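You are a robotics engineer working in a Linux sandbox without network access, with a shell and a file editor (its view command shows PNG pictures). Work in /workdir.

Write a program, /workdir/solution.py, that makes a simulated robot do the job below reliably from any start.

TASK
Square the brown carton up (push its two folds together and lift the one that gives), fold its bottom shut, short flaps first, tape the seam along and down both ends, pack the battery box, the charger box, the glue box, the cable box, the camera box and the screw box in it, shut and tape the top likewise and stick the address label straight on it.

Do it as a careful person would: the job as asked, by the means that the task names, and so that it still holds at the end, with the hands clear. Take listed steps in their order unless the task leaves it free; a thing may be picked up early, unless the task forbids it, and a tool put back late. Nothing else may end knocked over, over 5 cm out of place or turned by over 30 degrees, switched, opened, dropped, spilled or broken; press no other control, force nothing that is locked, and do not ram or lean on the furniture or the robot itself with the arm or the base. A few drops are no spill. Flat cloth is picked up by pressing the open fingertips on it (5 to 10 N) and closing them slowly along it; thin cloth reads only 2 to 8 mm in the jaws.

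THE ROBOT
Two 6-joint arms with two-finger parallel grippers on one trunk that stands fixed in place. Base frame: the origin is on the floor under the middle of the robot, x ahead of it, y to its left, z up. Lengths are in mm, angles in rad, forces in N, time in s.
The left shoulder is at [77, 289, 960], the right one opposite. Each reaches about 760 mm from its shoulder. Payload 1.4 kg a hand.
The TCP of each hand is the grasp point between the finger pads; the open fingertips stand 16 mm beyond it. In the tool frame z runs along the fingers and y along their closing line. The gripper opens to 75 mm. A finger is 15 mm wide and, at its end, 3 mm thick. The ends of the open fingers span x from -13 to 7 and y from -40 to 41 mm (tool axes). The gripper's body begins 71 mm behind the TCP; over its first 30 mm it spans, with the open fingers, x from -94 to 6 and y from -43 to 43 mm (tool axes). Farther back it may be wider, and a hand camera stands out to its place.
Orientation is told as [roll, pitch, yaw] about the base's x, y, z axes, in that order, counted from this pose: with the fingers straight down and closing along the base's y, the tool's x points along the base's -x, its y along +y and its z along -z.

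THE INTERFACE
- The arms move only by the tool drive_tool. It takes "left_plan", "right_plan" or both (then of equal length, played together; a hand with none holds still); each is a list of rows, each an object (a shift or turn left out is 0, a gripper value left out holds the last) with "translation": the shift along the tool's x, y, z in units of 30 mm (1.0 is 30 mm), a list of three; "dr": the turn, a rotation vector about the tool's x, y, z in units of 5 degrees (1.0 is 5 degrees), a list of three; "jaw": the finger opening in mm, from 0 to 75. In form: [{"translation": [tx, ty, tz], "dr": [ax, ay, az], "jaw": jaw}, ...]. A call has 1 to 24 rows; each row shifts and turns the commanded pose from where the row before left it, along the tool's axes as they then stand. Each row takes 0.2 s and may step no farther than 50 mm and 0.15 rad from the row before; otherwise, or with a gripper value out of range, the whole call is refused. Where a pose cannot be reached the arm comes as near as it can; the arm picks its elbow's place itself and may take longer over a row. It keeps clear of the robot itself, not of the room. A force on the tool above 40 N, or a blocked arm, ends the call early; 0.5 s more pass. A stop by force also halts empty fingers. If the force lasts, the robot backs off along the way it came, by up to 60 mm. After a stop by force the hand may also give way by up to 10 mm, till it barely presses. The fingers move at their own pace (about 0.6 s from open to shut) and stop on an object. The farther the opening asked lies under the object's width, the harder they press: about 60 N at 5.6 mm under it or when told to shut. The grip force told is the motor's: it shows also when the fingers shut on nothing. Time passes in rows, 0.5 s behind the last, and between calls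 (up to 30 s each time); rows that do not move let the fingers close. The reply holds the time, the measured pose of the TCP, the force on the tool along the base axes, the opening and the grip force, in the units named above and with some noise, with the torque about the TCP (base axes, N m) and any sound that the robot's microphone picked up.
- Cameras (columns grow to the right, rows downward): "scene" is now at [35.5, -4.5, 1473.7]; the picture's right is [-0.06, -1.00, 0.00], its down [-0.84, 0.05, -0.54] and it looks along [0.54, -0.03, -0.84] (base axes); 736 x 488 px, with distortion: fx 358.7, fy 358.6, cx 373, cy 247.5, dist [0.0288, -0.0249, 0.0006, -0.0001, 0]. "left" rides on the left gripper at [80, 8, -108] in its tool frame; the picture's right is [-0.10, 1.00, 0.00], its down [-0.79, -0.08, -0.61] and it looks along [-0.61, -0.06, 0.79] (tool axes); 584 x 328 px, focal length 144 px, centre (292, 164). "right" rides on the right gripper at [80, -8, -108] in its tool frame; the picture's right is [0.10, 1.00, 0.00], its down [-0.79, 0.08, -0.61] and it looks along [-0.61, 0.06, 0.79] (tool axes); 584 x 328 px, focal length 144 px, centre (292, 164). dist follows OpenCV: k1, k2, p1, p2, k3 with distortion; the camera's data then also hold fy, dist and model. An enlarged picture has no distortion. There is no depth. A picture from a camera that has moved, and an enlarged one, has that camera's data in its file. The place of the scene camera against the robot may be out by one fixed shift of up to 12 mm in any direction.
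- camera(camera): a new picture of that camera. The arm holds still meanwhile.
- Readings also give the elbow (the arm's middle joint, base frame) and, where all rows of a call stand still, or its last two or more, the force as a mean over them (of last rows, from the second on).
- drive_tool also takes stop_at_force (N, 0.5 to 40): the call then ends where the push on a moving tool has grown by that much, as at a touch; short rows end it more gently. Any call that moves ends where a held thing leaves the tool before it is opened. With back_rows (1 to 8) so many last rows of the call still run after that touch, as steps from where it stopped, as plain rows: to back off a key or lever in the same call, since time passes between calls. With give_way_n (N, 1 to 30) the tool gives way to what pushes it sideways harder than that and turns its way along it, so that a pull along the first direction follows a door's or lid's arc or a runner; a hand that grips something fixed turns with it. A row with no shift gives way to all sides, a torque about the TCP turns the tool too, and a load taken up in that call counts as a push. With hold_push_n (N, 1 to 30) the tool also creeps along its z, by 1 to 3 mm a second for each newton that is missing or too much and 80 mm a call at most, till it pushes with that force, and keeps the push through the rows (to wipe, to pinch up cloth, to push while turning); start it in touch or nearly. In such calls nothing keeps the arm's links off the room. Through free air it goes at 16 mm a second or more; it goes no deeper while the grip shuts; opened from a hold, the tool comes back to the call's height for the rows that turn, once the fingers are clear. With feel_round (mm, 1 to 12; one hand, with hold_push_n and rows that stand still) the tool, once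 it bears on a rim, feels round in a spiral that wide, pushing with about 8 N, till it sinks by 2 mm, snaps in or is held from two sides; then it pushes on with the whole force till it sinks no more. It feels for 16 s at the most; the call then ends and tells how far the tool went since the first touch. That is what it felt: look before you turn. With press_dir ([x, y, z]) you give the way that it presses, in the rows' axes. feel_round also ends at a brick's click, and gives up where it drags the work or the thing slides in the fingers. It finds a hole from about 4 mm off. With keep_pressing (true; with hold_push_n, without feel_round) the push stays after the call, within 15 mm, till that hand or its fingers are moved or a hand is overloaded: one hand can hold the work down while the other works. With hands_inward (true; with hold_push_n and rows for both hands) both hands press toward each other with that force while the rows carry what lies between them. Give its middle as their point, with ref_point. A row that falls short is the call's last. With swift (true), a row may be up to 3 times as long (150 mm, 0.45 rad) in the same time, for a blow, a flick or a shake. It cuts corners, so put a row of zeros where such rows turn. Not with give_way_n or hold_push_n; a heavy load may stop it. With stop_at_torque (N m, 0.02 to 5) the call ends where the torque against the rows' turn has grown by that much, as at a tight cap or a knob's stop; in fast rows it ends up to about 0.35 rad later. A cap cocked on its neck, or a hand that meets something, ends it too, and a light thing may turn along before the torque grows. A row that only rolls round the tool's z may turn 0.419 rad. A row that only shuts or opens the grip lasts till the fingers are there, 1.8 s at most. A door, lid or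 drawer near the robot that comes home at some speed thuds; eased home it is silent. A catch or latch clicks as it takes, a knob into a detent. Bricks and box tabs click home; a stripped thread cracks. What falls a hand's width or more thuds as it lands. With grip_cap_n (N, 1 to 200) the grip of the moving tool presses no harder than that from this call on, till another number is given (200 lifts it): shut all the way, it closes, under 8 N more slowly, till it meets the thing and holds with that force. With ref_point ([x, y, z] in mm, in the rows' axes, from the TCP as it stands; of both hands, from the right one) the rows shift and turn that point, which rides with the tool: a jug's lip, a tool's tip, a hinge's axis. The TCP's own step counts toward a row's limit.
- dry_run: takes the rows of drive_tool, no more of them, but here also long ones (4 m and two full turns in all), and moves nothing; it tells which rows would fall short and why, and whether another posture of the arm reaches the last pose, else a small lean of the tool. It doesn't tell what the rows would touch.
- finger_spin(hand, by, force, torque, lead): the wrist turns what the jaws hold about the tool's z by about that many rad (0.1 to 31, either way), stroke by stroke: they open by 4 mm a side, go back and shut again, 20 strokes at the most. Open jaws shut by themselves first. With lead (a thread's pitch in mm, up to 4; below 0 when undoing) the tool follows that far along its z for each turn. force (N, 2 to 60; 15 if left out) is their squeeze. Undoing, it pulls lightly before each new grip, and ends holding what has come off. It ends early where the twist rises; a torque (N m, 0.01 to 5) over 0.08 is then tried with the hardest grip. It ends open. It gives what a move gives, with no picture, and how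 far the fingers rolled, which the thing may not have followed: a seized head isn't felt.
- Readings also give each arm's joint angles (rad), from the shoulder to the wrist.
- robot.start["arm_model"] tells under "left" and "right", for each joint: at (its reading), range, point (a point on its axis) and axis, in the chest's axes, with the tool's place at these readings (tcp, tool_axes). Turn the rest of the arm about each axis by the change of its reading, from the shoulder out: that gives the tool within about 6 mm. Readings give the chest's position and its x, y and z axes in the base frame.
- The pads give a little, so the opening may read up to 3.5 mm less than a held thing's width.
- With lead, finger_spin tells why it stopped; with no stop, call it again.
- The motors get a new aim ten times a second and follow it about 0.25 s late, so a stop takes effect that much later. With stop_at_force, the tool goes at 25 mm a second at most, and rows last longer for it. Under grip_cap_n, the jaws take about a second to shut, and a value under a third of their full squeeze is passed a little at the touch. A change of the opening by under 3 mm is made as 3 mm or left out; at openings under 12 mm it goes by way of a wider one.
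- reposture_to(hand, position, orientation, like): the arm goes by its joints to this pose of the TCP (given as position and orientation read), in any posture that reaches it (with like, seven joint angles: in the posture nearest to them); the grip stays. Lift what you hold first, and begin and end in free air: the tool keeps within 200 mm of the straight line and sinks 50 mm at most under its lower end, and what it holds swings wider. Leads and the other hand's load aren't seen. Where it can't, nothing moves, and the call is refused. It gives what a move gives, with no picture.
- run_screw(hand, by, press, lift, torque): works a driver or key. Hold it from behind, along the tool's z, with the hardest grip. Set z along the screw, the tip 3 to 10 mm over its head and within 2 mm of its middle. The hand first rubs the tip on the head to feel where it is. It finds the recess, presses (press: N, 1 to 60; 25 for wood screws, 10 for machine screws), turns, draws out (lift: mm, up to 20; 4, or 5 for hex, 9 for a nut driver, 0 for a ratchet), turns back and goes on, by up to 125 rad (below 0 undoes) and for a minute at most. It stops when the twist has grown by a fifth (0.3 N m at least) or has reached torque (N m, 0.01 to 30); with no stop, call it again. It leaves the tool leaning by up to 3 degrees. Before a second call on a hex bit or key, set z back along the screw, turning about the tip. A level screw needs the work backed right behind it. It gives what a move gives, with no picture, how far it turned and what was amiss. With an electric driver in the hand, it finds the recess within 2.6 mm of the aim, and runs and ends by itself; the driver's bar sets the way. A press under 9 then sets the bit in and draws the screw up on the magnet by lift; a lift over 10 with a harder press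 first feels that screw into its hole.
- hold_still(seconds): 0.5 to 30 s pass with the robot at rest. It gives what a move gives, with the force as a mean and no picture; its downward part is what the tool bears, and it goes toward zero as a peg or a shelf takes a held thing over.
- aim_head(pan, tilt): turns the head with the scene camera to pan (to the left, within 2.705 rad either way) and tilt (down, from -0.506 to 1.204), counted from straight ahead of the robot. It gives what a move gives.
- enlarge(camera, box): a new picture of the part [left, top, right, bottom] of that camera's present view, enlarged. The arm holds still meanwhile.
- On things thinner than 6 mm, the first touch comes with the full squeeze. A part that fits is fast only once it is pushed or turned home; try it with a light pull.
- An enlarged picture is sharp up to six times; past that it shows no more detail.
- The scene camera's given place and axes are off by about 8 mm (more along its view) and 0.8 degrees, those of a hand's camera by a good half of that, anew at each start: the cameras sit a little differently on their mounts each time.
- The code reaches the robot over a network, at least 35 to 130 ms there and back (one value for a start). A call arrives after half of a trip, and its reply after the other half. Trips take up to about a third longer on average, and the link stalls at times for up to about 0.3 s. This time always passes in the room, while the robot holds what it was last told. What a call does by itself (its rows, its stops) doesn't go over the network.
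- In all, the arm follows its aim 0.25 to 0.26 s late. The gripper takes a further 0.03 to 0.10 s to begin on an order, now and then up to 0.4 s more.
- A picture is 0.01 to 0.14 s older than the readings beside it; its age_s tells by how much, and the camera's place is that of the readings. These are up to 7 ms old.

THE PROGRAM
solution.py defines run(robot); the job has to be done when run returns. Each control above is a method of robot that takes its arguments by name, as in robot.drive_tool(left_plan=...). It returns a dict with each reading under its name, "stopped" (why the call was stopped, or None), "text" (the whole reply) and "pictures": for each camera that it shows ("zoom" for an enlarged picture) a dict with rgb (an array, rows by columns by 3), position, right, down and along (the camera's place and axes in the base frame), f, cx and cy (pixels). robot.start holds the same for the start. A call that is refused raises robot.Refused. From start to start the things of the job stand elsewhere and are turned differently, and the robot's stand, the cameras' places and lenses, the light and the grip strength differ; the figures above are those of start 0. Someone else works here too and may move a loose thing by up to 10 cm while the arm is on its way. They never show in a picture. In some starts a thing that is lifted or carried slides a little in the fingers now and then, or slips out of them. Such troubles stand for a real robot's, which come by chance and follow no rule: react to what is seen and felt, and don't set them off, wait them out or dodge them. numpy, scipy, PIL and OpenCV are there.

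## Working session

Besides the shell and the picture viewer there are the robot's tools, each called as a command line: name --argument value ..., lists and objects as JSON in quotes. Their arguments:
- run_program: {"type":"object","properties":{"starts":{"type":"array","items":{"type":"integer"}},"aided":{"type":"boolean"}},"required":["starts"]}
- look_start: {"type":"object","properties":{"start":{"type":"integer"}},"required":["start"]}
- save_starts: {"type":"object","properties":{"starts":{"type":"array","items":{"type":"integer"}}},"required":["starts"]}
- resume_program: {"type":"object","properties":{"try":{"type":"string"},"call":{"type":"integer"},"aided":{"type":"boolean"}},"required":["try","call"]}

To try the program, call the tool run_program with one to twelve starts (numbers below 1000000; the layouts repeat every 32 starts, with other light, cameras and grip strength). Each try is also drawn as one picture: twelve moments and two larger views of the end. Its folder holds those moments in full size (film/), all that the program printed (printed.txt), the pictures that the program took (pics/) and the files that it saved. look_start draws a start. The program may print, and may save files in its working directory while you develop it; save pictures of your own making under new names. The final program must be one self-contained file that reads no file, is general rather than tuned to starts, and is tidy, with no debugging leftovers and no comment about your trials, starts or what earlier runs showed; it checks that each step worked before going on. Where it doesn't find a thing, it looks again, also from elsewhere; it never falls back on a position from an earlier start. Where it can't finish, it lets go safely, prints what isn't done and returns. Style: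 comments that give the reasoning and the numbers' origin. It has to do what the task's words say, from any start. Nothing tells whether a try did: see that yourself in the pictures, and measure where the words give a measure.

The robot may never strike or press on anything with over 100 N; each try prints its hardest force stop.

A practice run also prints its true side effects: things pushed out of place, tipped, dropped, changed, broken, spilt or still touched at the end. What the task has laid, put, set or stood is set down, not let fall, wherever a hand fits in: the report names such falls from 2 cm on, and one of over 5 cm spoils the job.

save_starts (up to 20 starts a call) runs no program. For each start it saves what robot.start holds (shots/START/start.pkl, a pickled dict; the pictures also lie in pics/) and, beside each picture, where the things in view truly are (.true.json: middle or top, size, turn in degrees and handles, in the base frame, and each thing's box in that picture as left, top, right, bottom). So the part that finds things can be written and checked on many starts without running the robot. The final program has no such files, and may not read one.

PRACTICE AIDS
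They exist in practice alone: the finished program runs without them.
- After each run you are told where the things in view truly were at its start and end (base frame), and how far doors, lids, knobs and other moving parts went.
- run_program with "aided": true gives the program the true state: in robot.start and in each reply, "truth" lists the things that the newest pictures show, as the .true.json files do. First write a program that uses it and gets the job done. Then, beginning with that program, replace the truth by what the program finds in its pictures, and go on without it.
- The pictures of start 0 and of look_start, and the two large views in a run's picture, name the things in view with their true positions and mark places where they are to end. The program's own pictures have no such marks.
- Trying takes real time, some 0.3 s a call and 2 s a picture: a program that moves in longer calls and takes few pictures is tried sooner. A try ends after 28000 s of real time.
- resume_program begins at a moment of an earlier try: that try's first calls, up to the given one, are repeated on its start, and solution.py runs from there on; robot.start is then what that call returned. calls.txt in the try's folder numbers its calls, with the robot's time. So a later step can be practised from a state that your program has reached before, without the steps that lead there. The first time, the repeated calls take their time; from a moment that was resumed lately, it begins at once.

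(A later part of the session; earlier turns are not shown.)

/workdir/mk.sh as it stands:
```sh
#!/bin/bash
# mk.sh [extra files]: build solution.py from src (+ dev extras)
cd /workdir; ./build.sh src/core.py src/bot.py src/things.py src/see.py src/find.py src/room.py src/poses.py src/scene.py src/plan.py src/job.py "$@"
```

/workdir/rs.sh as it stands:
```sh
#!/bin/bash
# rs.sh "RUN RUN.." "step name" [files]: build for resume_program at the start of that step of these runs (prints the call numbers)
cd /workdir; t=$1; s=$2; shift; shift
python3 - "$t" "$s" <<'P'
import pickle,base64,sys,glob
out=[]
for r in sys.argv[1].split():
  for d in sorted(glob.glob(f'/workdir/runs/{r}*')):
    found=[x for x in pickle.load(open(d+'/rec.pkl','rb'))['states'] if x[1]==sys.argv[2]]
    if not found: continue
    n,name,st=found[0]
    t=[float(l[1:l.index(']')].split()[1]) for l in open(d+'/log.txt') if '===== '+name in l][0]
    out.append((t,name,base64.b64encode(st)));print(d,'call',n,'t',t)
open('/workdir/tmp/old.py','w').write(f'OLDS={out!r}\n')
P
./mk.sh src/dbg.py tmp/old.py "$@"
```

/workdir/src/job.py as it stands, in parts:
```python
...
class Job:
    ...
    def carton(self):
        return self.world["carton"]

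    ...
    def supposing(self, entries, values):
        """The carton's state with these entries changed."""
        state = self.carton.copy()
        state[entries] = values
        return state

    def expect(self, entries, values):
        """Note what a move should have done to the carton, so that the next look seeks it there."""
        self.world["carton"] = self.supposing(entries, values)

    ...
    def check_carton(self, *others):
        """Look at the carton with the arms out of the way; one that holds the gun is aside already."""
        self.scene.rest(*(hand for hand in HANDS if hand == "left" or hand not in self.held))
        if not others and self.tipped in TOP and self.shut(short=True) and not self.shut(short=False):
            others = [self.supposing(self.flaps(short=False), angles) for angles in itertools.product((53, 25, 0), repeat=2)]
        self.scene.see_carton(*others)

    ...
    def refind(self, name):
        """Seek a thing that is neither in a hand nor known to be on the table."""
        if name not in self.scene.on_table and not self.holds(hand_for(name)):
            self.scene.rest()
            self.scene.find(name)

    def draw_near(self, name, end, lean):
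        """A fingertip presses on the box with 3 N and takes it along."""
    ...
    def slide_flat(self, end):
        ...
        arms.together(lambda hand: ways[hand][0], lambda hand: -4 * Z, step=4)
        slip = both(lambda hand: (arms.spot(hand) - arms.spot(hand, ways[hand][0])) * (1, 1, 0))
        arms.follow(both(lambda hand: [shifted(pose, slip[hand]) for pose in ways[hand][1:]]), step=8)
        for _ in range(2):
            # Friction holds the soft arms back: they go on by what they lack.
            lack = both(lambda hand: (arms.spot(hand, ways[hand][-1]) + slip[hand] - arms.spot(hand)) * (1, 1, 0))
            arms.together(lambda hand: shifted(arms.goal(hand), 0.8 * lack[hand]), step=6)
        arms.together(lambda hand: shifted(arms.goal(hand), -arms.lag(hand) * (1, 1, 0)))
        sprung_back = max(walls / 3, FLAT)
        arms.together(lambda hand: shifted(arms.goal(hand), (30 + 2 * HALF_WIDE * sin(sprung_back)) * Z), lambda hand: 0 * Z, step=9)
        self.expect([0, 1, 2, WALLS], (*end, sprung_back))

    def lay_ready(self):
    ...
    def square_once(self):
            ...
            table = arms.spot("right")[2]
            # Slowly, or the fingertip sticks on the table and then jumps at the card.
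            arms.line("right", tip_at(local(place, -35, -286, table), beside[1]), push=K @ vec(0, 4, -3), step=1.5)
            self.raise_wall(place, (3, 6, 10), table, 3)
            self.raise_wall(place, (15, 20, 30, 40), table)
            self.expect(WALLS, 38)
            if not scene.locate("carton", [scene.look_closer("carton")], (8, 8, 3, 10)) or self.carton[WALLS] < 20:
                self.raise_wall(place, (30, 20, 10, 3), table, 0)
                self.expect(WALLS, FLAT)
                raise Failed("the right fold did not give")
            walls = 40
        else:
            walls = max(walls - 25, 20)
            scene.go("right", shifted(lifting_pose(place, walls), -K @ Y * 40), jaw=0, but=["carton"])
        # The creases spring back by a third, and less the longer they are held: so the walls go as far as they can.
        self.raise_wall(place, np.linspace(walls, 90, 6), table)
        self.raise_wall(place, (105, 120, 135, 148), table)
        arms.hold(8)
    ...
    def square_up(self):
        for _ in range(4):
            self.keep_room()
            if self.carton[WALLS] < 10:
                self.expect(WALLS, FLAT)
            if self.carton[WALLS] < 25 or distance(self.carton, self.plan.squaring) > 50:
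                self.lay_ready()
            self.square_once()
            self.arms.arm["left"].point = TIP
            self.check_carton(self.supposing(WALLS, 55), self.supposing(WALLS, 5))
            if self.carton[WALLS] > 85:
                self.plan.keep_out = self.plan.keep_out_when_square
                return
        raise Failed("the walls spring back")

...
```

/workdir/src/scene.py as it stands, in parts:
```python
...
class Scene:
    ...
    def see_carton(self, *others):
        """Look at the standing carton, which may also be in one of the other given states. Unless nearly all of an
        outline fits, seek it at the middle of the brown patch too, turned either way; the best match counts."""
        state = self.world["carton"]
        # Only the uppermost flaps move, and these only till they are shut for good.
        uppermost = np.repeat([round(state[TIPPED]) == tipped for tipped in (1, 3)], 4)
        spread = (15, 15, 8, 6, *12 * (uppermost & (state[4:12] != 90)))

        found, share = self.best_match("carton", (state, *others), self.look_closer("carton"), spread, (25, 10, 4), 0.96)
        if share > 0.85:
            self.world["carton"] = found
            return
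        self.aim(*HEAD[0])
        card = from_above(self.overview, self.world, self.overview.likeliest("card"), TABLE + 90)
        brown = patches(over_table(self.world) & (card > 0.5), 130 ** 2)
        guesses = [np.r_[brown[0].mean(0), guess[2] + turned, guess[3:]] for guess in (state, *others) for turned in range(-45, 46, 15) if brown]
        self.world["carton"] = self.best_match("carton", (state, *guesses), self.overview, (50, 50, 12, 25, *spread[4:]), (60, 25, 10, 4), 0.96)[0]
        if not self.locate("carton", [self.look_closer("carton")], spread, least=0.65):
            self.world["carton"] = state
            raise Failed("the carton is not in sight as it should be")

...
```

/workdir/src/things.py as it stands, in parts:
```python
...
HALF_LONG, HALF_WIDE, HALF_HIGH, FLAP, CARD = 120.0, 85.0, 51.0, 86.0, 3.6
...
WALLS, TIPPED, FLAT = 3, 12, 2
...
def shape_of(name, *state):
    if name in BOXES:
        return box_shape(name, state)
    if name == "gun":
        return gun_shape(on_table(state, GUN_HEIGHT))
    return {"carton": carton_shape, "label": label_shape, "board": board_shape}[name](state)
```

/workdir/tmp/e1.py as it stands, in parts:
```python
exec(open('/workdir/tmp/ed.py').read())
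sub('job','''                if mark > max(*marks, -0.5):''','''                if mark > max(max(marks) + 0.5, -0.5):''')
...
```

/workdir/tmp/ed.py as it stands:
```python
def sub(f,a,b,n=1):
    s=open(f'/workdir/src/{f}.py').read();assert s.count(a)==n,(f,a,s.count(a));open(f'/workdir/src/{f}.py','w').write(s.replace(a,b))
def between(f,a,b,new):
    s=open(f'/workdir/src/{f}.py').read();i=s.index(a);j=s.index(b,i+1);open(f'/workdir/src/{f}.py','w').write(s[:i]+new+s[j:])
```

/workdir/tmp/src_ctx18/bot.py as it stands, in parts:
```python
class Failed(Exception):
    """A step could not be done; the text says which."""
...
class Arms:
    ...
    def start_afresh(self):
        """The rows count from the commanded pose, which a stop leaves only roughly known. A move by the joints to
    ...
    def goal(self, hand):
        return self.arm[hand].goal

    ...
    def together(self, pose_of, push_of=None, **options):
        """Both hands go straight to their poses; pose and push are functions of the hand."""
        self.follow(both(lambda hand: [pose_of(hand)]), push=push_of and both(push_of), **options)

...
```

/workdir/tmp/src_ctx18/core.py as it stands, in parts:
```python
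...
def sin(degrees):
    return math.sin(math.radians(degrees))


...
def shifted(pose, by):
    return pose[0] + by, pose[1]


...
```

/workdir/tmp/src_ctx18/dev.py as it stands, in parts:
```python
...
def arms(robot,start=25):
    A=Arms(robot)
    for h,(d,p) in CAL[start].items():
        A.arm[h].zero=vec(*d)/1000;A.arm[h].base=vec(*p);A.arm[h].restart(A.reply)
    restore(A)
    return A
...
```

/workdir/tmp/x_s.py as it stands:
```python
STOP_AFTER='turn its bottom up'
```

```bash
cd /workdir && sed -n '1,40p' runs/107_start5/log.txt | cut -c1-200; cat src/see.py
```

```text
[  0    0] left off (3.2190194040639146, 0.14292902361182047)
[  0    0] right off (1.7135316327849264, 0.2454940995001799)
[  2  372] ===== turn its bottom up
[  3  372] FIT carton 0.02 [3] [ 469.3 -263.7   -6.6   88.5    0.     0.     0.     0.     0.     0.     0.     0.     0. ] | true inside [364.0, -99.0, 828.0] -88.0 rb=-0 bb=0 rw=51 
[  6  374] FIT carton 0.30 [6] [ 376.7 -233.5    1.8  106.9    0.     0.     0.     0.     0.     0.     0.     0.     0. ] | true inside [364.0, -99.0, 828.0] -88.0 rb=-0 bb=0 rw=51 
[  6  374] > back_off
[  7  376]  m3 l:[146 535 992] lag[ 4  5 -7] P[0 0 0] w0 r:[ 150 -542  986] lag[ 1 -2 -1] P[0 0 0] w0 
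[  8  376]  m1 l:[146 535 992] lag[ 4  5 -7] P[0 0 0] w0 
[  9  378]  m4 r:[ 152 -546 1029] lag[0 2 1] P[0 0 0] w0 
[ 10  379] m2 r:[ 149 -539  985] lag[ 2 -3 -1] P[0 0 0] w0 
[ 11  379] FIT carton 0.09 [11] [ 467.1 -274.1    0.3   86.5    0.     0.     0.     0.     0.     0.     0.     0.     0. ] | true inside [364.0, -99.0, 828.0] -88.0 rb=-0 bb=0 rw=51 
[ 14  380] FIT carton 0.28 [14] [ 379.7 -244.4    1.8  110.3    0.     0.     0.     0.     0.     0.     0.     0.     0. ] | true inside [364.0, -99.0, 828.0] -88.0 rb=-0 bb=0 rw=51 
[ 14  380] > back_off
[ 15  382]  m3 l:[ 137  529 1000] lag[ 8  6 -8] P[0 0 0] w0 r:[ 146 -534  987] lag[ 3 -5 -1] P[0 0 0] w0 
[ 16  382]  m1 l:[ 137  529 1000] lag[ 8  5 -8] P[0 0 0] w0 
[ 19  385]  m4 r:[ 150 -544 1024] lag[0 0 0] P[0 0 0] w0 
[ 19  385]  EXC back_off Failed('a move was cut short (row 4 (row 4: joint 4 at its end (1 is at the shoulder); short by 5.0 mm and 0.0 rad))')
[ 20  386] m2 r:[ 152 -543  983] lag[-1  0  1] P[0 0 0] w0 
[ 21  386] FIT carton 0.02 [21] [ 461.  -271.2   -3.    88.6    0.     0.     0.     0.     0.     0.     0.     0.     0. ] | true inside [364.0, -99.0, 828.0] -88.0 rb=-0 bb=0 rw=51 
[ 24  388] FIT carton 0.27 [24] [ 378.9 -241.4    1.8  109.4    0.     0.     0.     0.     0.     0.     0.     0.     0. ] | true inside [364.0, -99.0, 828.0] -88.0 rb=-0 bb=0 rw=51 
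[ 24  388] > back_off
[ 25  389]  m3 l:[ 138  529 1000] lag[0 0 0] P[0 0 0] w0 r:[ 152 -542  982] lag[ 0 -1  1] P[0 0 0] w0 
[ 26  390]  m1 l:[ 138  529 1000] lag[0 0 0] P[0 0 0] w0 
[ 27  392]  m4 r:[ 154 -544 1027] lag[-2  1  1] P[0 0 0] w0 
[ 28  392] m2 r:[ 153 -542  985] lag[-1  0 -1] P[0 0 0] w0 
[ 29  392] FIT carton 0.08 [29] [ 490.1 -280.5   -2.9   87.9    0.     0.     0.     0.     0.     0.     0.     0.     0. ] | true inside [364.0, -99.0, 828.0] -88.0 rb=-0 bb=0 rw=51 
[ 32  394] FIT carton 0.31 [32] [ 376.  -230.8    1.8  106.     0.     0.     0.     0.     0.     0.     0.     0.     0. ] | true inside [364.0, -99.0, 828.0] -88.0 rb=-0 bb=0 rw=51 
[ 32  394] > back_off
[ 33  396]  m3 l:[ 138  529 1000] lag[0 0 0] P[0 0 0] w0 r:[ 154 -541  985] lag[-1 -1  0] P[0 0 0] w0 
[ 34  396]  m1 l:[ 138  529 1000] lag[0 0 0] P[0 0 0] w0 
[ 35  398]  m4 r:[ 155 -542 1028] lag[-2  0  2] P[0 0 0] w0 
[ 36  399] m2 r:[ 152 -542  983] lag[-1 -1  1] P[0 0 0] w0 
[ 37  399] FIT carton 0.00 [37] [ 455.7 -257.    -1.2   92.9    0.     0.     0.     0.     0.     0.     0.     0.     0. ] | true inside [364.0, -99.0, 828.0] -88.0 rb=-0 bb=0 rw=51 
[ 40  400] FIT carton 0.30 [40] [ 376.8 -233.9    1.8  107.1    0.     0.     0.     0.     0.     0.     0.     0.     0. ] | true inside [364.0, -99.0, 828.0] -88.0 rb=-0 bb=0 rw=51 
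[ 40  400] > back_off
[ 41  402]  m3 l:[ 138  529 1000] lag[0 0 0] P[0 0 0] w0 r:[ 153 -541  982] lag[-1 -1  0] P[0 0 0] w0 
[ 42  403]  m1 l:[ 138  529 1000] lag[0 0 0] P[0 0 0] w0 
[ 43  404]  m4 r:[ 153 -541 1026] lag[-1 -1  1] P[0 0 0] w0 
[ 44  405] m2 r:[ 153 -543  982] lag[-1  0  2] P[0 0 0] w0 
[ 45  405] FIT carton 0.08 [45] [ 491.9 -279.3   -2.6   87.3    0.     0.     0.     0.     0.     0.     0.     0.     0. ] | true inside [364.0, -99.0, 828.0] -88.0 rb=-0 bb=0 rw=51 


# ---------------------------------------------------------------- seeing

# Share of red and of blue in each material, after dividing by the table's grey; that takes out the
# camera's colour cast and the light. The white things are told by their brightness instead.
TINTS = {"card": (0.29, -0.29), "battery": (-0.19, -0.08), "glue": (0.03, 0.23), "cable": (-0.33, 0.39),
         "camera": (0.68, -0.37), "screw": (0.43, -0.58), "red": (0.72, -0.39), "tape": (0.5, -0.46)}

# How large the unknown errors may be (mm, degrees). The scene camera: shift and turn. An arm: the zeros
# of its joints and a shift. A hand's camera: shift and turn on its mount.
ERRORS = {"scene": vec(12, 12, 12, 0.8, 0.8, 0.8),
          **{hand: vec(0.4, 0.4, 0.7, 2.5, 1.3, 2, 10, 4, 3) for hand in HANDS},
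          **{hand + " camera": vec(3, 3, 7, 0.3, 0.3, 0.3) for hand in HANDS}}


def moved(pose, error):
    """A pose shifted and turned along its own axes."""
    return pose[0] + pose[1] @ error[:3], pose[1] @ from_rotvec(np.radians(error[3:]))


def gun_in_hand(slip):
    """The gun's pose in the tool frame, after it has slipped so much from the taping grip."""
    return compose(moved((np.zeros(3), np.eye(3)), slip), inverse(TAPE_GRIP))


def lookup(image, pixels):
    """The image between its pixels (whose middles lie at half numbers); NaN outside."""
    flat = (pixels.reshape(-1, pixels.shape[-2], 2) - 0.5).astype(np.float32)
    found = cv2.remap(image, flat[..., 0], flat[..., 1], cv2.INTER_LINEAR, borderValue=(np.nan,) * 4)
    return found.reshape(pixels.shape[:-1] + image.shape[2:])


class View:
    """One picture, and where things fall in it. world holds the states of things and the errors."""

    def __init__(self, picture, camera, reading):
        self.name, self.rgb = camera, picture["rgb"].astype(np.float32)
        self.pose = np.array(picture["position"]), np.column_stack([picture[k] for k in ("right", "down", "along")])
        self.focal, self.centre = vec(picture["f"], picture.get("fy", picture["f"])), vec(picture["cx"], picture["cy"])
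        self.dist = picture.get("dist", np.zeros(5))
        self.q = {hand: read_joints(reading, hand) for hand in HANDS}
        if camera in HANDS:
            p, R = read_pose(reading, camera)
            self.mount = R.T @ (self.pose[0] - p), R.T @ self.pose[1]

    def camera(self, world):
        if self.name not in HANDS:
            return moved(self.pose, world["scene"])
        return moved(compose(self.tool(self.name, world), self.mount), world[self.name + " camera"])

    def tool(self, hand, world):
        p, R = pose_for(hand, self.q[hand] + np.radians(world[hand][:6]))
        return p + world[hand][6:], R

    def shape(self, name, world):
        if name == "fingers":
            return finger_shape(self.tool(self.name, world))
        if name == "slip":
            return gun_shape(compose(self.tool("right", world), gun_in_hand(world["slip"])))
        return shape_of(name, *world[name])

    def pixels(self, points, world):
        """NaN for points behind the lens."""
        p, axes = self.camera(world)
        seen = (points - p) @ axes
        flat = seen[..., :2] / np.where(seen[..., 2:] > 15, seen[..., 2:], np.nan)
        k1, k2, p1, p2, k3 = self.dist
        r2 = np.minimum((flat ** 2).sum(-1, keepdims=True), 2.0)
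        skew = 2 * (flat @ vec(p2, p1))[..., None] * flat + r2 * vec(p2, p1)
        return (flat * (1 + r2 * (k1 + r2 * (k2 + r2 * k3))) + skew) * self.focal + self.centre

    def table_grey(self, world):
        """The commonest colour among the nearly neutral ones where the table must be."""
        spots = np.array([[(x, y, TABLE) for x in range(360, 700, 8)] for y in range(-560, 320, 8)])
        colours = lookup(self.rgb, np.nan_to_num(self.pixels(spots, world), nan=-9)).reshape(-1, 3)
        colours = colours[np.ptp(colours, axis=1) < 0.25 * colours.mean(1)]
        grey = np.median(colours, axis=0)
        return np.median(colours[np.abs(colours / grey - 1).max(1) < 0.3], axis=0)

    def balance(self, grey):
        relative = cv2.GaussianBlur(self.rgb, (0, 0), 0.6) / grey.astype(np.float32)
        self.light = relative.mean(2)
        self.tint = (relative[..., ::2] - self.light[..., None]) / (self.light[..., None] + 0.02)
        self.matches = {}

    def hide(self, balls, world):
        """Leave out what these balls cover."""
        p, axes = self.camera(world)
        radii = (balls[:, 3] + 8) * self.focal[0] / ((balls[:, :3] - p) @ axes[:, 2])
        cover = np.zeros(self.light.shape, np.uint8)
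        for middle, radius in zip(self.pixels(balls[:, :3], world), radii):
            if np.all(np.abs(middle) < 5000):
                cv2.circle(cover, tuple(map(int, middle)), int(radius), 1, -1)
        self.light[cover > 0] = self.tint[cover > 0] = np.nan

    def match(self, material):
        """1 where the picture has that material's colour, 0 on the table; NaN on the black gripper."""
        if material not in self.matches:
            if material == "red":
                # Red and blue together are short of green: that tells the gun's hub from its orange roll.
                like = np.clip((self.tint.sum(2) - 0.07) / 0.2, 0, 1) * (self.tint[..., 0] > 0.2)
                like[(self.light < 0.27) & (self.tint[..., 0] < 0.3)] = np.nan
            elif material in TINTS:
                tint = np.float32(TINTS[material])
                like = np.clip(1 - np.linalg.norm(self.tint - tint, axis=2) / np.linalg.norm(tint), 0, 0.8) / 0.8
                like[self.light < 0.27] = np.nan
            elif material == "black":
                like = np.clip((0.85 - self.light) / 0.5, 0, 1)
            else:
                # White is about 1.6 times as bright as what lies round it, in a shadow too.
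                like = np.log(np.clip(self.light, 0.5, 2)) / math.log(1.6)
            self.matches[material] = like.astype(np.float32)
        return self.matches[material]

    def likeliest(self, material):
        """Its match, but only where no material of a truly different colour fits better."""
        if material == "white":
            return np.clip((self.light - 1.1) / 0.45, 0, 1) * (np.linalg.norm(self.tint, axis=2) < 0.2)
        off = {other: np.linalg.norm(self.tint - np.float32(tint), axis=2) for other, tint in TINTS.items()}
        return np.nan_to_num(self.match(material)) * (off[material] < np.min(list(off.values()), axis=0) + 0.04)

    def outline(self, shape, world):
        """Points on the silhouette of a shape made of convex parts: their weights on the shape's corners,
        their pixels, the outward normals and the part that each belongs to."""
        corners = self.pixels(np.vstack([points for _, points in shape]), world)
        cover, rows, first = np.zeros(self.rgb.shape[:2], np.uint8), [], 0
        materials = [material for material, _ in shape]
        for part, (material, points) in enumerate(shape):
            # A few corners may lie beside or behind the lens.
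            own = first + np.flatnonzero(np.all(np.abs(corners[first:first + len(points)]) < 5000, axis=1))
            if len(own) > 0.88 * len(points):
                hull = own[cv2.convexHull(corners[own].astype(np.float32), returnPoints=False)[:, 0]]
                cv2.fillConvexPoly(cover, np.round((corners[hull] - 0.5) * 16).astype(np.int32), 1 + materials.index(material), shift=4)
                for a, b in zip(hull, np.roll(hull, -1)):
                    step = corners[b] - corners[a]
                    count = min(int(np.linalg.norm(step) / 3), 24)
                    rows += [(a, b, (k + 0.5) / count, *unit(vec(step[1], -step[0])), part) for k in range(count)]
            first += len(points)
        rows = np.array(rows).reshape(-1, 6)
        mix = np.eye(first)[rows[:, 0].astype(int)] * (1 - rows[:, 2:3]) + np.eye(first)[rows[:, 1].astype(int)] * rows[:, 2:3]
        at, normal = self.pixels(mix @ np.vstack([points for _, points in shape]), world), rows[:, 3:5]
        part = rows[:, 5].astype(int)
        outside = lookup(cover.astype(np.float32), (at + 2.5 * normal)[None])[0] if len(rows) else np.zeros(0)
        free = np.abs(outside - [1 + materials.index(materials[k]) for k in part]) > 0.9
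        return mix[free], at[free], normal[free], part[free]

    def contrast(self, shape, part, at, normal):
        """How much more like its part's material the picture is just inside each point than just outside."""
        found = np.full(at.shape[:-1], np.nan, np.float32)
        for material in {material for material, _ in shape}:
            own = np.array([shape[k][0] == material for k in part], bool)
            if own.any():
                image, here, across = self.match(material), at[:, own], normal[own]
                found[:, own] = sum(lookup(image, here - d * across) - lookup(image, here + d * across) for d in (0.7, 1.8)) / 2
        return found

    def edges(self, shape, world, play):
        """Where the silhouette truly is: shifted as a whole by up to play mm, then point by point across.
        Gives the corner weights, normals and pixels of the points found, and how many could be expected."""
        mix, at, normal, part = self.outline(shape, world)
        if len(at) < 8:
            return mix[:0], normal[:0], at[:0], len(at)
        p, axes = self.camera(world)
        reach_px = min(play * self.focal[0] / max((shape[0][1].mean(0) - p) @ axes[:, 2], 60), 90)
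        if reach_px > 4:
            steps = np.linspace(-reach_px, reach_px, 2 * int(reach_px / 2) + 1)
            shifts, few = np.array(list(itertools.product(steps, steps))), slice(None, None, 1 + len(at) // 120)
            score = np.nan_to_num(self.contrast(shape, part[few], at[few] + shifts[:, None], normal[few])).mean(1)
            at = at + shifts[np.argmax(score * (1 - 0.15 * np.linalg.norm(shifts, axis=1) / reach_px))]
        across = np.arange(-1, 1.01, 1 / 12) * np.clip(reach_px / 2, 3, 12)
        strength = self.contrast(shape, part, at + across[:, None, None] * normal, normal)
        lit, strength = np.isfinite(strength[len(across) // 2]), np.nan_to_num(strength)
        best = strength.argmax(0)
        peak = np.maximum(strength - 0.6 * strength.max(0), 0) * (np.abs(across[:, None] - across[best]) < 2.5)
        good = (strength.max(0) > 0.3) & (best > 0) & (best < len(across) - 1)
        offset = (across @ peak)[good] / peak.sum(0)[good]
        return mix[good], normal[good], at[good] + offset[:, None] * normal[good], max(np.sum(lit | good), len(at) / 3)


def fit(world, views, names, free, plays):
    """Adjust the free entries of world, each within about the given spreads, till the named shapes' silhouettes
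    lie on the pictures' edges; once for each of the narrowing plays. Gives the share of the outline in view that
    was found."""
    spread = np.concatenate([np.pad(free[key], (0, len(world[key]) - len(free[key]))) for key in free])
    expected = np.concatenate([world[key] * (key not in ERRORS) for key in free])
    state = np.concatenate([world[key] for key in free])
    cuts, loose = np.cumsum([len(world[key]) for key in free])[:-1], np.flatnonzero(spread)

    def shapes(view, world):
        return [view.shape(name, world) for name in names if name != "fingers" or view.name in HANDS]

    def misses(state):
        trial = {**world, **dict(zip(free, np.split(state, cuts)))}
        corners = [np.vstack([points for _, points in sum(shapes(view, trial), [])]) for view in views]
        return np.concatenate([((view.pixels(mix @ own, trial) - at) * normal).sum(1)
                               for view, own, (mix, normal, at) in zip(views, corners, targets)])

    for play in plays:
        found = [[view.edges(shape, world, play) for shape in shapes(view, world)] for view in views]
        targets = [(block_diag(*[f[0] for f in row]), *(np.vstack([f[k] for f in row]) for k in (1, 2))) for row in found]
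        if sum(len(at) for _, _, at in targets) < 8:
            return 0.0
        for _ in range(3):
            miss = np.nan_to_num(misses(state), nan=99.0)
            slopes = np.nan_to_num([(misses(state + np.eye(len(state))[k] * 0.01) - miss) * 100 * spread[k] for k in loose]).T
            # Neighbouring points err together, so each counts as if it were 3 px unsure; outliers fade out.
            weight = 1 / (1 + (miss / max(0.7, 2 * np.median(np.abs(miss)))) ** 2) / 3 ** 2
            slopes = np.where(miss[:, None] == 99.0, 0, slopes)
            pull = slopes.T @ (weight * miss) + (state - expected)[loose] / spread[loose]
            state[loose] -= spread[loose] * np.linalg.solve(slopes.T @ (weight[:, None] * slopes) + np.eye(len(loose)), pull)
        world.update(zip(free, np.split(state.copy(), cuts)))
    return float(np.sum(np.abs(miss) < 2) / sum(f[3] for row in found for f in row))
```

```bash
cd /workdir && python3 - <<'E'
exec(open('tmp/ed.py').read())
sub('scene','''        guesses = [np.r_[brown[0].mean(0), guess[2] + turned, guess[3:]] for guess in (state, *others) for turned in range(-45, 46, 15) if brown]
''','''        # Till some flaps are shut, it may have been pushed out of square as well.
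        slants = () if np.any(state[4:12] == 90) else (60, 30, 120)
        kinds = [state, *others] + [np.r_[kind[:3], walls, kind[4:]] for walls in slants for kind in (state, *others)]

        def on_patch(kind, turned):
            rest = np.r_[kind[2] + turned, kind[3:]]
            middle = np.vstack([points for _, points in shape_of("carton", 0, 0, *rest)]).mean(0)
            return np.r_[brown[0].mean(0) - middle[:2], rest]

        guesses = [on_patch(kind, turned) for kind in kinds for turned in range(-45, 46, 15) if brown]
''')
E
./rs.sh "105_start5" "turn its bottom up" tmp/x_s.py
```

```text
/workdir/runs/105_start5 call 194 t 339.0
```

resume_program --try "runs/105_start5" --call 211 --aided true

```text
start 5: the program ran to its end; ended at 868 s after 266 calls; force stops 0; side effects: none; picture: runs/108_start5/film.png
truly, at the start (base frame, mm): brown carton middle [440.0, -255.0, 742.0], turned -90.0 degrees; battery box middle [345.0, -55.0, 749.0], turned 165.0 degrees; brown carton inside top [395.0, -255.0, 828.0], turned -90.0 degrees; charger box middle [329.0, 20.0, 757.0], turned -3.0 degrees; glue box middle [391.0, 116.0, 753.0], turned 82.0 degrees; cable box middle [518.0, -70.0, 752.0], turned -33.0 degrees; camera box middle [508.0, 45.0, 751.0], turned -125.0 degrees; screw box middle [291.0, 178.0, 750.0], turned -126.0 degrees; address label middle [615.0, 0.0, 815.0], turned -90.0 degrees; brown carton front bottom flap middle [346.0, -255.0, 742.0], turned to 0.0 degrees (shut 90.0, open 0.0); brown carton left bottom flap middle [350.0, -220.0, 749.0], turned to 0.0 degrees (shut 90.0, open 0.0); brown carton left wall middle [440.0, -220.0, 749.0], turned to 2.0 degrees (shut 90.0, open 0.0); brown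 carton back bottom flap middle [346.0, -425.0, 752.0], turned to 0.0 degrees (shut 90.0, open 0.0); brown carton back wall middle [440.0, -425.0, 752.0], turned to 178.0 degrees (shut 90.0, open 0.0); brown carton left top flap middle [530.0, -220.0, 749.0], turned to 0.0 degrees (shut 90.0, open 0.0); brown carton front top flap middle [534.0, -255.0, 742.0], turned to 0.0 degrees (shut 90.0, open 0.0)
truly, at the end (base frame, mm): brown carton middle [494.0, -118.0, 801.0], turned -51.0 degrees; battery box middle [400.0, 161.0, 749.0], turned 180.0 degrees; brown carton inside top [464.0, -175.0, 874.0], turned -51.0 degrees; charger box middle [424.0, 281.0, 757.0], turned -90.0 degrees; glue box middle [303.0, 295.0, 753.0], turned -180.0 degrees; cable box middle [500.0, 264.0, 752.0], turned -90.0 degrees; camera box middle [348.0, 235.0, 751.0], turned 180.0 degrees; screw box middle [291.0, 178.0, 750.0], turned -126.0 degrees; address label middle [615.0, 0.0, 815.0], turned -90.0 degrees; red tape gun middle [434.0, -724.0, 769.0], turned 2.0 degrees
truly, parts that move: brown carton front bottom flap turns from 90 (shut) to 0 (open) degrees: 0 at the start, -4.7 to 2.3 on the way, 1.4 at the end; brown carton left bottom flap turns from 90 (shut) to 0 (open) degrees: 0 at the start, -0.6 to 8.8 on the way, 0.1 at the end; brown carton left wall turns from 90 (shut) to 0 (open) degrees: 2 at the start, 2 to 61.5 on the way, 28.8 at the end; brown carton back bottom flap turns from 90 (shut) to 0 (open) degrees: 0 at the start, -0.3 to 0.1 on the way, -0.3 at the end; brown carton back wall turns from 90 (shut) to 0 (open) degrees: 178 at the start, 110.6 to 178 on the way, 151.2 at the end; brown carton left top flap turns from 90 (shut) to 0 (open)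 degrees: 0 at the start, 0 to 0 on the way, -0 at the end; brown carton front top flap turns from 90 (shut) to 0 (open) degrees: 0 at the start, 0 to 0.3 on the way, 0.3 at the end; brown carton right bottom flap turns from 90 (shut) to 0 (open) degrees: -0 at the start, -0 to 1.5 on the way, 1.4 at the end
turn its bottom up: the flat carton does not follow the fingers
backing off: a move was cut short (row 4 (row 4: joint 4 at its end (1 is at the shoulder); short by 4.0 mm and 0.0 rad))
turn its bottom up: a move was cut short (stopped in row 24 (right hand): the arm was blocked (hand on something outside); the commanded pose is now the measured one)
turn its bottom up: the carton is not in sight as it should be
turn its bottom up: the carton is not in sight as it should be
turn its bottom up: the carton is not in sight as it should be
turn its bottom up: the carton is not in sight as it should be
Not done: turn its bottom up; fold the bottom flaps; tape the bottom; stand it upright; pack the battery box; pack the charger box; pack the glue box; pack the cable box; pack the camera box; pack the screw box; fold the top flaps; tape the top; stick the label on
```

```bash
cd /workdir && sed -n '1,75p' runs/108_start5/log.txt | grep -v "FIT [bgs]\|FIT ch\|FIT cab\|FIT cam" | cut -c1-200
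```

```text
[  0    0] left off (3.2190194040639146, 0.14292902361182047)
[  0    0] right off (1.7135316327849264, 0.2454940995001799)
[  2  372] ===== turn its bottom up
[  3  372] FIT carton 0.08 [3] [ 466.8 -273.7    0.4   86.8    0.     0.     0.     0.     0.     0.     0.     0.     0. ] | true inside [364.0, -99.0, 828.0] -88.0 rb=-0 bb=0 
[  5  374] FIT carton 1.00 [5] [400.2 -94.4   1.9  49.6   0.    0.    0.    0.    0.    0.    0.    0.    0. ] | true inside [364.0, -99.0, 828.0] -88.0 rb=-0 bb=0 
[  6  374] FIT carton 0.99 [6] [400.  -94.8   2.1  50.4   0.    0.    0.    0.    0.    0.    0.    0.    0. ] | true inside [364.0, -99.0, 828.0] -88.0 rb=-0 bb=0 
[  6  374] > keep_room
[  8  374] FIT carton 1.00 [8] [400.  -94.8   2.1  50.4   0.    0.    0.    0.    0.    0.    0.    0.    0. ] | true inside [364.0, -99.0, 828.0] -88.0 rb=-0 bb=0 
[  8  374] > slide_flat [ 390.  -177.1   -3. ]
[  9  380]  m24 l:[391  18 902] lag[  5 -27   6] P[0 0 0] w0 
[ 10  381]  m1 l:[374 -14 901] lag[22  6  7] P[0 0 0] w0 
[ 11  385]  m17 r:[ 398 -218  911] lag[  8 -10  -3] P[0 0 0] w0 
[ 12  389]  m17 l:[380 -76 758] lag[19  6  1] P[0 0 0] w0 r:[ 400 -279  763] lag[  8 -11  -4] P[0 0 0] w0 
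[ 13  390]  m3 l:[377 -74 750] lag[22  4 -3] P[ 0  0 -4] w0 r:[ 390 -278  749] lag[ 18 -12  -2] P[ 0  0 -4] w0 
[ 14  394]  m14 l:[ 362 -143  751] lag[  7 -13  -4] P[ 0  0 -4] w0 r:[ 359 -346  750] lag[  4 -14  -3] P[ 0  0 -4] w0 
[ 15  395]  m3 l:[ 364 -152  750] lag[ 10 -14  -3] P[ 0  0 -4] w0 r:[ 359 -355  750] lag[  8 -17  -3] P[ 0  0 -4] w0 
[ 16  396]  m1 l:[ 364 -153  750] lag[ 14 -16  -2] P[ 0  0 -4] w0 r:[ 359 -356  750] lag[ 11 -20  -2] P[ 0  0 -4] w0 
[ 17  397]  m1 l:[ 362 -151  752] lag[ 2 -2 -5] P[ 0  0 -4] w0 r:[ 355 -350  751] lag[ 4 -5 -4] P[ 0  0 -4] w0 
[ 18  399]  m9 l:[ 344 -159  822] lag[21  7  5] P[0 0 0] w0 r:[ 352 -347  830] lag[ 7 -8 -3] P[0 0 0] w0 
[ 19  404] m24 l:[311 497 949] lag[-160   46   35] P[0 0 0] w0 
[ 20  407] m8 l:[145 536 992] lag[ 6  6 -8] P[0 0 0] w0 
[ 21  411] m17 r:[ 149 -538  982] lag[ 3 -5  2] P[0 0 0] w0 
[ 22  411] FIT carton 1.00 [22] [ 369.9 -157.7    2.2    6.9    0.     0.     0.     0.     0.     0.     0.     0.     0. ] | true inside [334.0, -162.0, 828.0] -88.0 rb=0 bb=0 rt=-0 
[ 22  411] > slide_flat [ 390.  -177.1   -3. ]
[ 23  416]  m24 l:[434  51 833] lag[ -68 -143  -35] P[0 0 0] w0 
[ 24  418]  m5 l:[345 -99 795] lag[22  8  3] P[0 0 0] w0 
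[ 25  421]  m15 r:[ 373 -379  799] lag[  7 -12  -1] P[0 0 0] w0 
[ 26  423]  m4 l:[ 344 -100  756] lag[22  7  4] P[0 0 0] w0 r:[ 373 -381  761] lag[  7 -11  -1] P[0 0 0] w0 
[ 27  424]  m3 l:[343 -97 748] lag[23  4  0] P[ 0  0 -4] w0 r:[ 366 -380  749] lag[ 14 -13  -2] P[ 0  0 -4] w0 
[ 28  426]  m9 l:[341 -98 747] lag[ 28 -18   0] P[ 0  0 -4] w0 r:[ 363 -381  750] lag[  2 -18  -2] P[ 0  0 -4] w0 
[ 29  428]  m5 l:[ 358 -111  748] lag[ 33 -19   0] P[ 0  0 -4] w0 r:[ 359 -395  750] lag[  8 -19  -3] P[ 0  0 -4] w0 
[ 30  429]  m2 l:[ 365 -114  747] lag[ 35 -20   0] P[ 0  0 -4] w0 r:[ 358 -398  749] lag[ 13 -19  -2] P[ 0  0 -4] w0 
[ 31  430]  m2 l:[ 360 -114  750] lag[ 5  0 -2] P[ 0  0 -4] w0 r:[ 356 -393  751] lag[ 3 -5 -3] P[ 0  0 -4] w0 
[ 32  432]  m5 l:[ 345 -118  778] lag[20  3  6] P[0 0 0] w0 r:[ 350 -388  784] lag[  8 -10   0] P[0 0 0] w0 
[ 33  437] m24 l:[273 512 959] lag[-122   31   25] P[0 0 0] w0 
[ 34  439] m6 l:[145 537 991] lag[ 7  6 -7] P[0 0 0] w0 
[ 35  442] m15 r:[ 149 -538  983] lag[ 2 -4  1] P[0 0 0] w0 
[ 36  442] FIT carton 1.00 [36] [ 374.6 -172.1   -1.5    6.2    0.     0.     0.     0.     0.     0.     0.     0.     0. ] | true inside [339.0, -174.0, 828.0] -91.0 rb=0 bb=0 bt=0 rt=-0 
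[ 36  442] > slide_flat [ 440. -260.   -8.]
[ 37  448]  m24 l:[432  10 805] lag[ -68 -117   -9] P[0 0 0] w0 
[ 38  450]  m4 l:[ 342 -113  792] lag[22  7  4] P[0 0 0] w0 
[ 39  453]  m14 r:[ 374 -393  796] lag[  7 -12  -1] P[0 0 0] w0 
[ 40  454]  m4 l:[ 341 -111  755] lag[23  4  4] P[0 0 0] w0 r:[ 374 -394  760] lag[  7 -13  -1] P[0 0 0] w0 
[ 41  456]  m3 l:[ 343 -111  749] lag[21  4 -2] P[ 0  0 -4] w0 r:[ 365 -392  748] lag[ 16 -15  -1] P[ 0  0 -4] w0 
[ 42  459]  m16 l:[ 404 -191  749] lag[11 -8 -2] P[ 0  0 -4] w0 r:[ 388 -469  749] lag[ 16 -10  -2] P[ 0  0 -4] w0 
[ 43  460]  m3 l:[ 412 -197  749] lag[13 -8 -2] P[ 0  0 -4] w0 r:[ 395 -475  748] lag[ 22 -12  -1] P[ 0  0 -4] w0 
[ 44  462]  m2 l:[ 414 -199  749] lag[13 -7 -2] P[ 0  0 -4] w0 r:[ 398 -478  748] lag[ 26 -13   0] P[ 0  0 -4] w0 
[ 45  462]  m1 l:[ 410 -199  752] lag[ 3  0 -5] P[ 0  0 -4] w0 r:[ 395 -475  750] lag[ 3 -2 -3] P[ 0  0 -4] w0 
[ 46  464]  m5 l:[ 391 -201  770] lag[23  2 13] P[0 0 0] w0 r:[ 390 -465  782] lag[  8 -13   2] P[0 0 0] w0 
[ 47  470] m24 l:[412 447 924] lag[-261   96   60] P[0 0 0] w0 
[ 48  473] m14 l:[145 536 990] lag[ 6  6 -6] P[0 0 0] w0 
[ 49  476] m14 r:[ 149 -538  984] lag[ 2 -4  0] P[0 0 0] w0 
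[ 50  476] FIT carton 1.00 [50] [ 425.5 -258.8   -7.9    5.8    0.     0.     0.     0.     0.     0.     0.     0.     0. ] | true inside [390.0, -255.0, 828.0] -98.0 rb=0 bb=0 fb=1 bt=0 rt=-0 
[ 50  476] > slide_flat [ 440. -260.   -8.]
[ 51  482]  m24 l:[535 151 861] lag[-121 -343  -67] P[0 0 0] w0 
[ 52  485]  m11 l:[ 391 -198  788] lag[23  6  6] P[0 0 0] w0 
[ 53  488]  m14 r:[ 408 -480  793] lag[  6 -12   1] P[0 0 0] w0 
[ 54  490]  m4 l:[ 390 -200  755] lag[23  7  4] P[0 0 0] w0 r:[ 408 -480  759] lag[  6 -13   0] P[0 0 0] w0 
[ 55  491]  m3 l:[ 390 -201  751] lag[24  8 -4] P[ 0  0 -4] w0 r:[ 403 -478  749] lag[ 11 -15  -1] P[ 0  0 -4] w0 
[ 56  493]  m6 l:[ 388 -201  750] lag[16 -1 -2] P[ 0  0 -4] w0 r:[ 403 -475  748] lag[14 -4 -1] P[ 0  0 -4] w0 
[ 57  494]  m3 l:[ 391 -199  750] lag[26 -4 -2] P[ 0  0 -4] w0 r:[ 404 -476  748] lag[24 -6 -1] P[ 0  0 -4] w0 
[ 58  495]  m2 l:[ 399 -202  750] lag[28 -2 -3] P[ 0  0 -4] w0 r:[ 411 -478  748] lag[27 -7 -1] P[ 0  0 -4] w0 
[ 59  496]  m1 l:[ 396 -204  752] lag[ 3  1 -4] P[ 0  0 -4] w0 r:[ 409 -479  750] lag[ 1  1 -3] P[ 0  0 -4] w0 
[ 60  497]  m4 l:[ 378 -207  776] lag[22  4  7] P[0 0 0] w0 r:[ 402 -469  780] lag[  9 -10   3] P[0 0 0] w0 
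[ 61  503] m24 l:[377 479 937] lag[-225   63   47] P[0 0 0] w0 
[ 62  506] m11 l:[145 536 993] lag[ 6  6 -9] P[0 0 0] w0 
[ 63  509] m13 r:[ 150 -537  984] lag[ 1 -5  0] P[0 0 0] w0 
[ 64  509] FIT carton 0.55 [64] [ 429.8 -257.4   -5.8    2.     0.     0.     0.     0.     0.     0.     0.     0.     0. ] | true inside [388.0, -255.0, 828.0] -96.0 rb=0 bb=0 fb=1 bt=0 rt=-0 
[ 64  509] > slide_flat [ 440. -260.   -8.]
```

View /workdir/runs/108_start5/film.png

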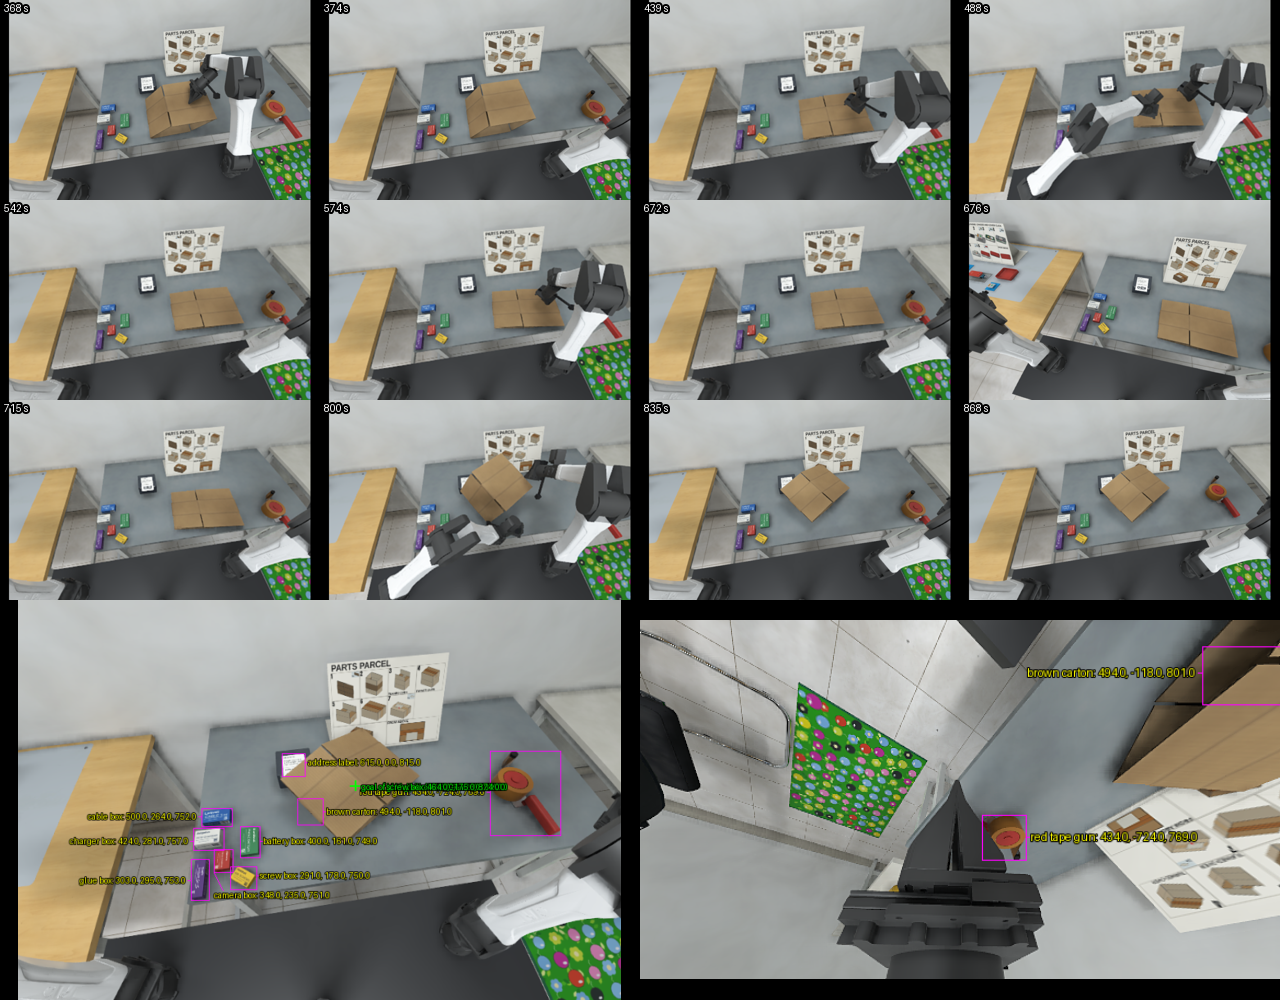

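```bash
cd /workdir && python3 - <<'E'
exec(open('tmp/ed.py').read())
sub('job','''        sprung_back = max(walls / 3, FLAT)
        arms.together(lambda hand: shifted(arms.goal(hand), (30 + 2 * HALF_WIDE * sin(sprung_back)) * Z), lambda hand: 0 * Z, step=9)
        self.expect([0, 1, 2, WALLS], (*end, sprung_back))
''','''        # Walls that have been up before spring back to about 7 degrees.
        self.expect([0, 1, 2, WALLS], (*end, min(walls, 7)))
        arms.together(lambda hand: shifted(arms.goal(hand), (29 + 3 * self.carton[WALLS]) * Z), lambda hand: 0 * Z, step=9)
''')
sub('job','''            if self.carton[WALLS] < 10:
                self.expect(WALLS, FLAT)
            if self.carton[WALLS] < 25 or''','''            if self.carton[WALLS] < 25 or''')
sub('job','''                self.expect(WALLS, FLAT)
                raise Failed("the right fold''','''                self.expect(WALLS, FLAT + 1)
                raise Failed("the right fold''')
sub('job','''        self.scene.rest()
        if self.carton[WALLS] != FLAT:
            self.check_carton(self.supposing(WALLS, FLAT), self.supposing(WALLS, 1.5 * self.carton[WALLS]))
''','''        """Once its walls have been raised, their angle must be measured too."""
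        self.scene.rest()
        if self.carton[WALLS] != FLAT:
            self.check_carton(self.supposing(WALLS, FLAT + 1), self.supposing(WALLS, 20))
''')
E
cat > tmp/x_f.py <<'E'
_st2=Job.steps
def steps(self):
    s=_st2(self); self.arms.start_afresh(); return s
Job.steps=steps
E
./rs.sh "105_start5" "turn its bottom up" tmp/x_s.py tmp/x_f.py
```

```text
/workdir/runs/105_start5 call 194 t 339.0
```

resume_program --try "runs/105_start5" --call 211 --aided true

```text
start 5: the program ran to its end; ended at 569 s after 126 calls; force stops 0; side effects: none; picture: runs/109_start5/film.png
truly, at the start (base frame, mm): brown carton middle [440.0, -255.0, 742.0], turned -90.0 degrees; battery box middle [345.0, -55.0, 749.0], turned 165.0 degrees; brown carton inside top [395.0, -255.0, 828.0], turned -90.0 degrees; charger box middle [329.0, 20.0, 757.0], turned -3.0 degrees; glue box middle [391.0, 116.0, 753.0], turned 82.0 degrees; cable box middle [518.0, -70.0, 752.0], turned -33.0 degrees; camera box middle [508.0, 45.0, 751.0], turned -125.0 degrees; screw box middle [291.0, 178.0, 750.0], turned -126.0 degrees; address label middle [615.0, 0.0, 815.0], turned -90.0 degrees; brown carton front bottom flap middle [346.0, -255.0, 742.0], turned to 0.0 degrees (shut 90.0, open 0.0); brown carton left bottom flap middle [350.0, -220.0, 749.0], turned to 0.0 degrees (shut 90.0, open 0.0); brown carton left wall middle [440.0, -220.0, 749.0], turned to 2.0 degrees (shut 90.0, open 0.0); brown carton back bottom flap middle [346.0, -425.0, 752.0], turned to 0.0 degrees (shut 90.0, open 0.0); brown carton back wall middle [440.0, -425.0, 752.0], turned to 178.0 degrees (shut 90.0, open 0.0); brown carton left top flap middle [530.0, -220.0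, 749.0], turned to 0.0 degrees (shut 90.0, open 0.0); brown carton front top flap middle [534.0, -255.0, 742.0], turned to 0.0 degrees (shut 90.0, open 0.0)
truly, at the end (base frame, mm): brown carton middle [513.0, -115.0, 797.0], turned -55.0 degrees; battery box middle [400.0, 161.0, 749.0], turned 180.0 degrees; brown carton inside top [477.0, -168.0, 871.0], turned -55.0 degrees; charger box middle [424.0, 281.0, 757.0], turned -90.0 degrees; glue box middle [303.0, 295.0, 753.0], turned -180.0 degrees; cable box middle [500.0, 264.0, 752.0], turned -90.0 degrees; camera box middle [348.0, 235.0, 751.0], turned 180.0 degrees; screw box middle [291.0, 178.0, 750.0], turned -126.0 degrees; address label middle [615.0, 0.0, 815.0], turned -90.0 degrees; red tape gun middle [436.0, -722.0, 769.0], turned 4.0 degrees
truly, parts that move: brown carton front bottom flap turns from 90 (shut) to 0 (open) degrees: 0 at the start, -6.1 to 1.9 on the way, 1.4 at the end; brown carton left bottom flap turns from 90 (shut) to 0 (open) degrees: 0 at the start, -0.6 to 9.6 on the way, 0.2 at the end; brown carton left wall turns from 90 (shut) to 0 (open) degrees: 2 at the start, 2 to 51 on the way, 30 at the end; brown carton back bottom flap turns from 90 (shut) to 0 (open) degrees: 0 at the start, -0.3 to 0.1 on the way, -0.2 at the end; brown carton back wall turns from 90 (shut) to 0 (open) degrees: 178 at the start, 114.6 to 178 on the way, 150 at the end; brown carton left top flap turns from 90 (shut) to 0 (open) degrees: 0 at the start, 0 to 0 on the way, -0 at the end; brown carton front top flap turns from 90 (shut) to 0 (open) degrees: 0 at the start, 0 to 0.3 on the way, 0.3 at the end; brown carton right bottom flap turns from 90 (shut) to 0 (open) degrees: -0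 at the start, -0 to 1.2 on the way, 1.2 at the end
turn its bottom up: a move was cut short (stopped in row 24 (right hand): the arm was blocked (hand on something outside); the commanded pose is now the measured one)
turn its bottom up: the carton is not in sight as it should be
turn its bottom up: the carton is not in sight as it should be
turn its bottom up: the carton is not in sight as it should be
turn its bottom up: the carton is not in sight as it should be
turn its bottom up: the carton is not in sight as it should be
Not done: turn its bottom up; fold the bottom flaps; tape the bottom; stand it upright; pack the battery box; pack the charger box; pack the glue box; pack the cable box; pack the camera box; pack the screw box; fold the top flaps; tape the top; stick the label on
```

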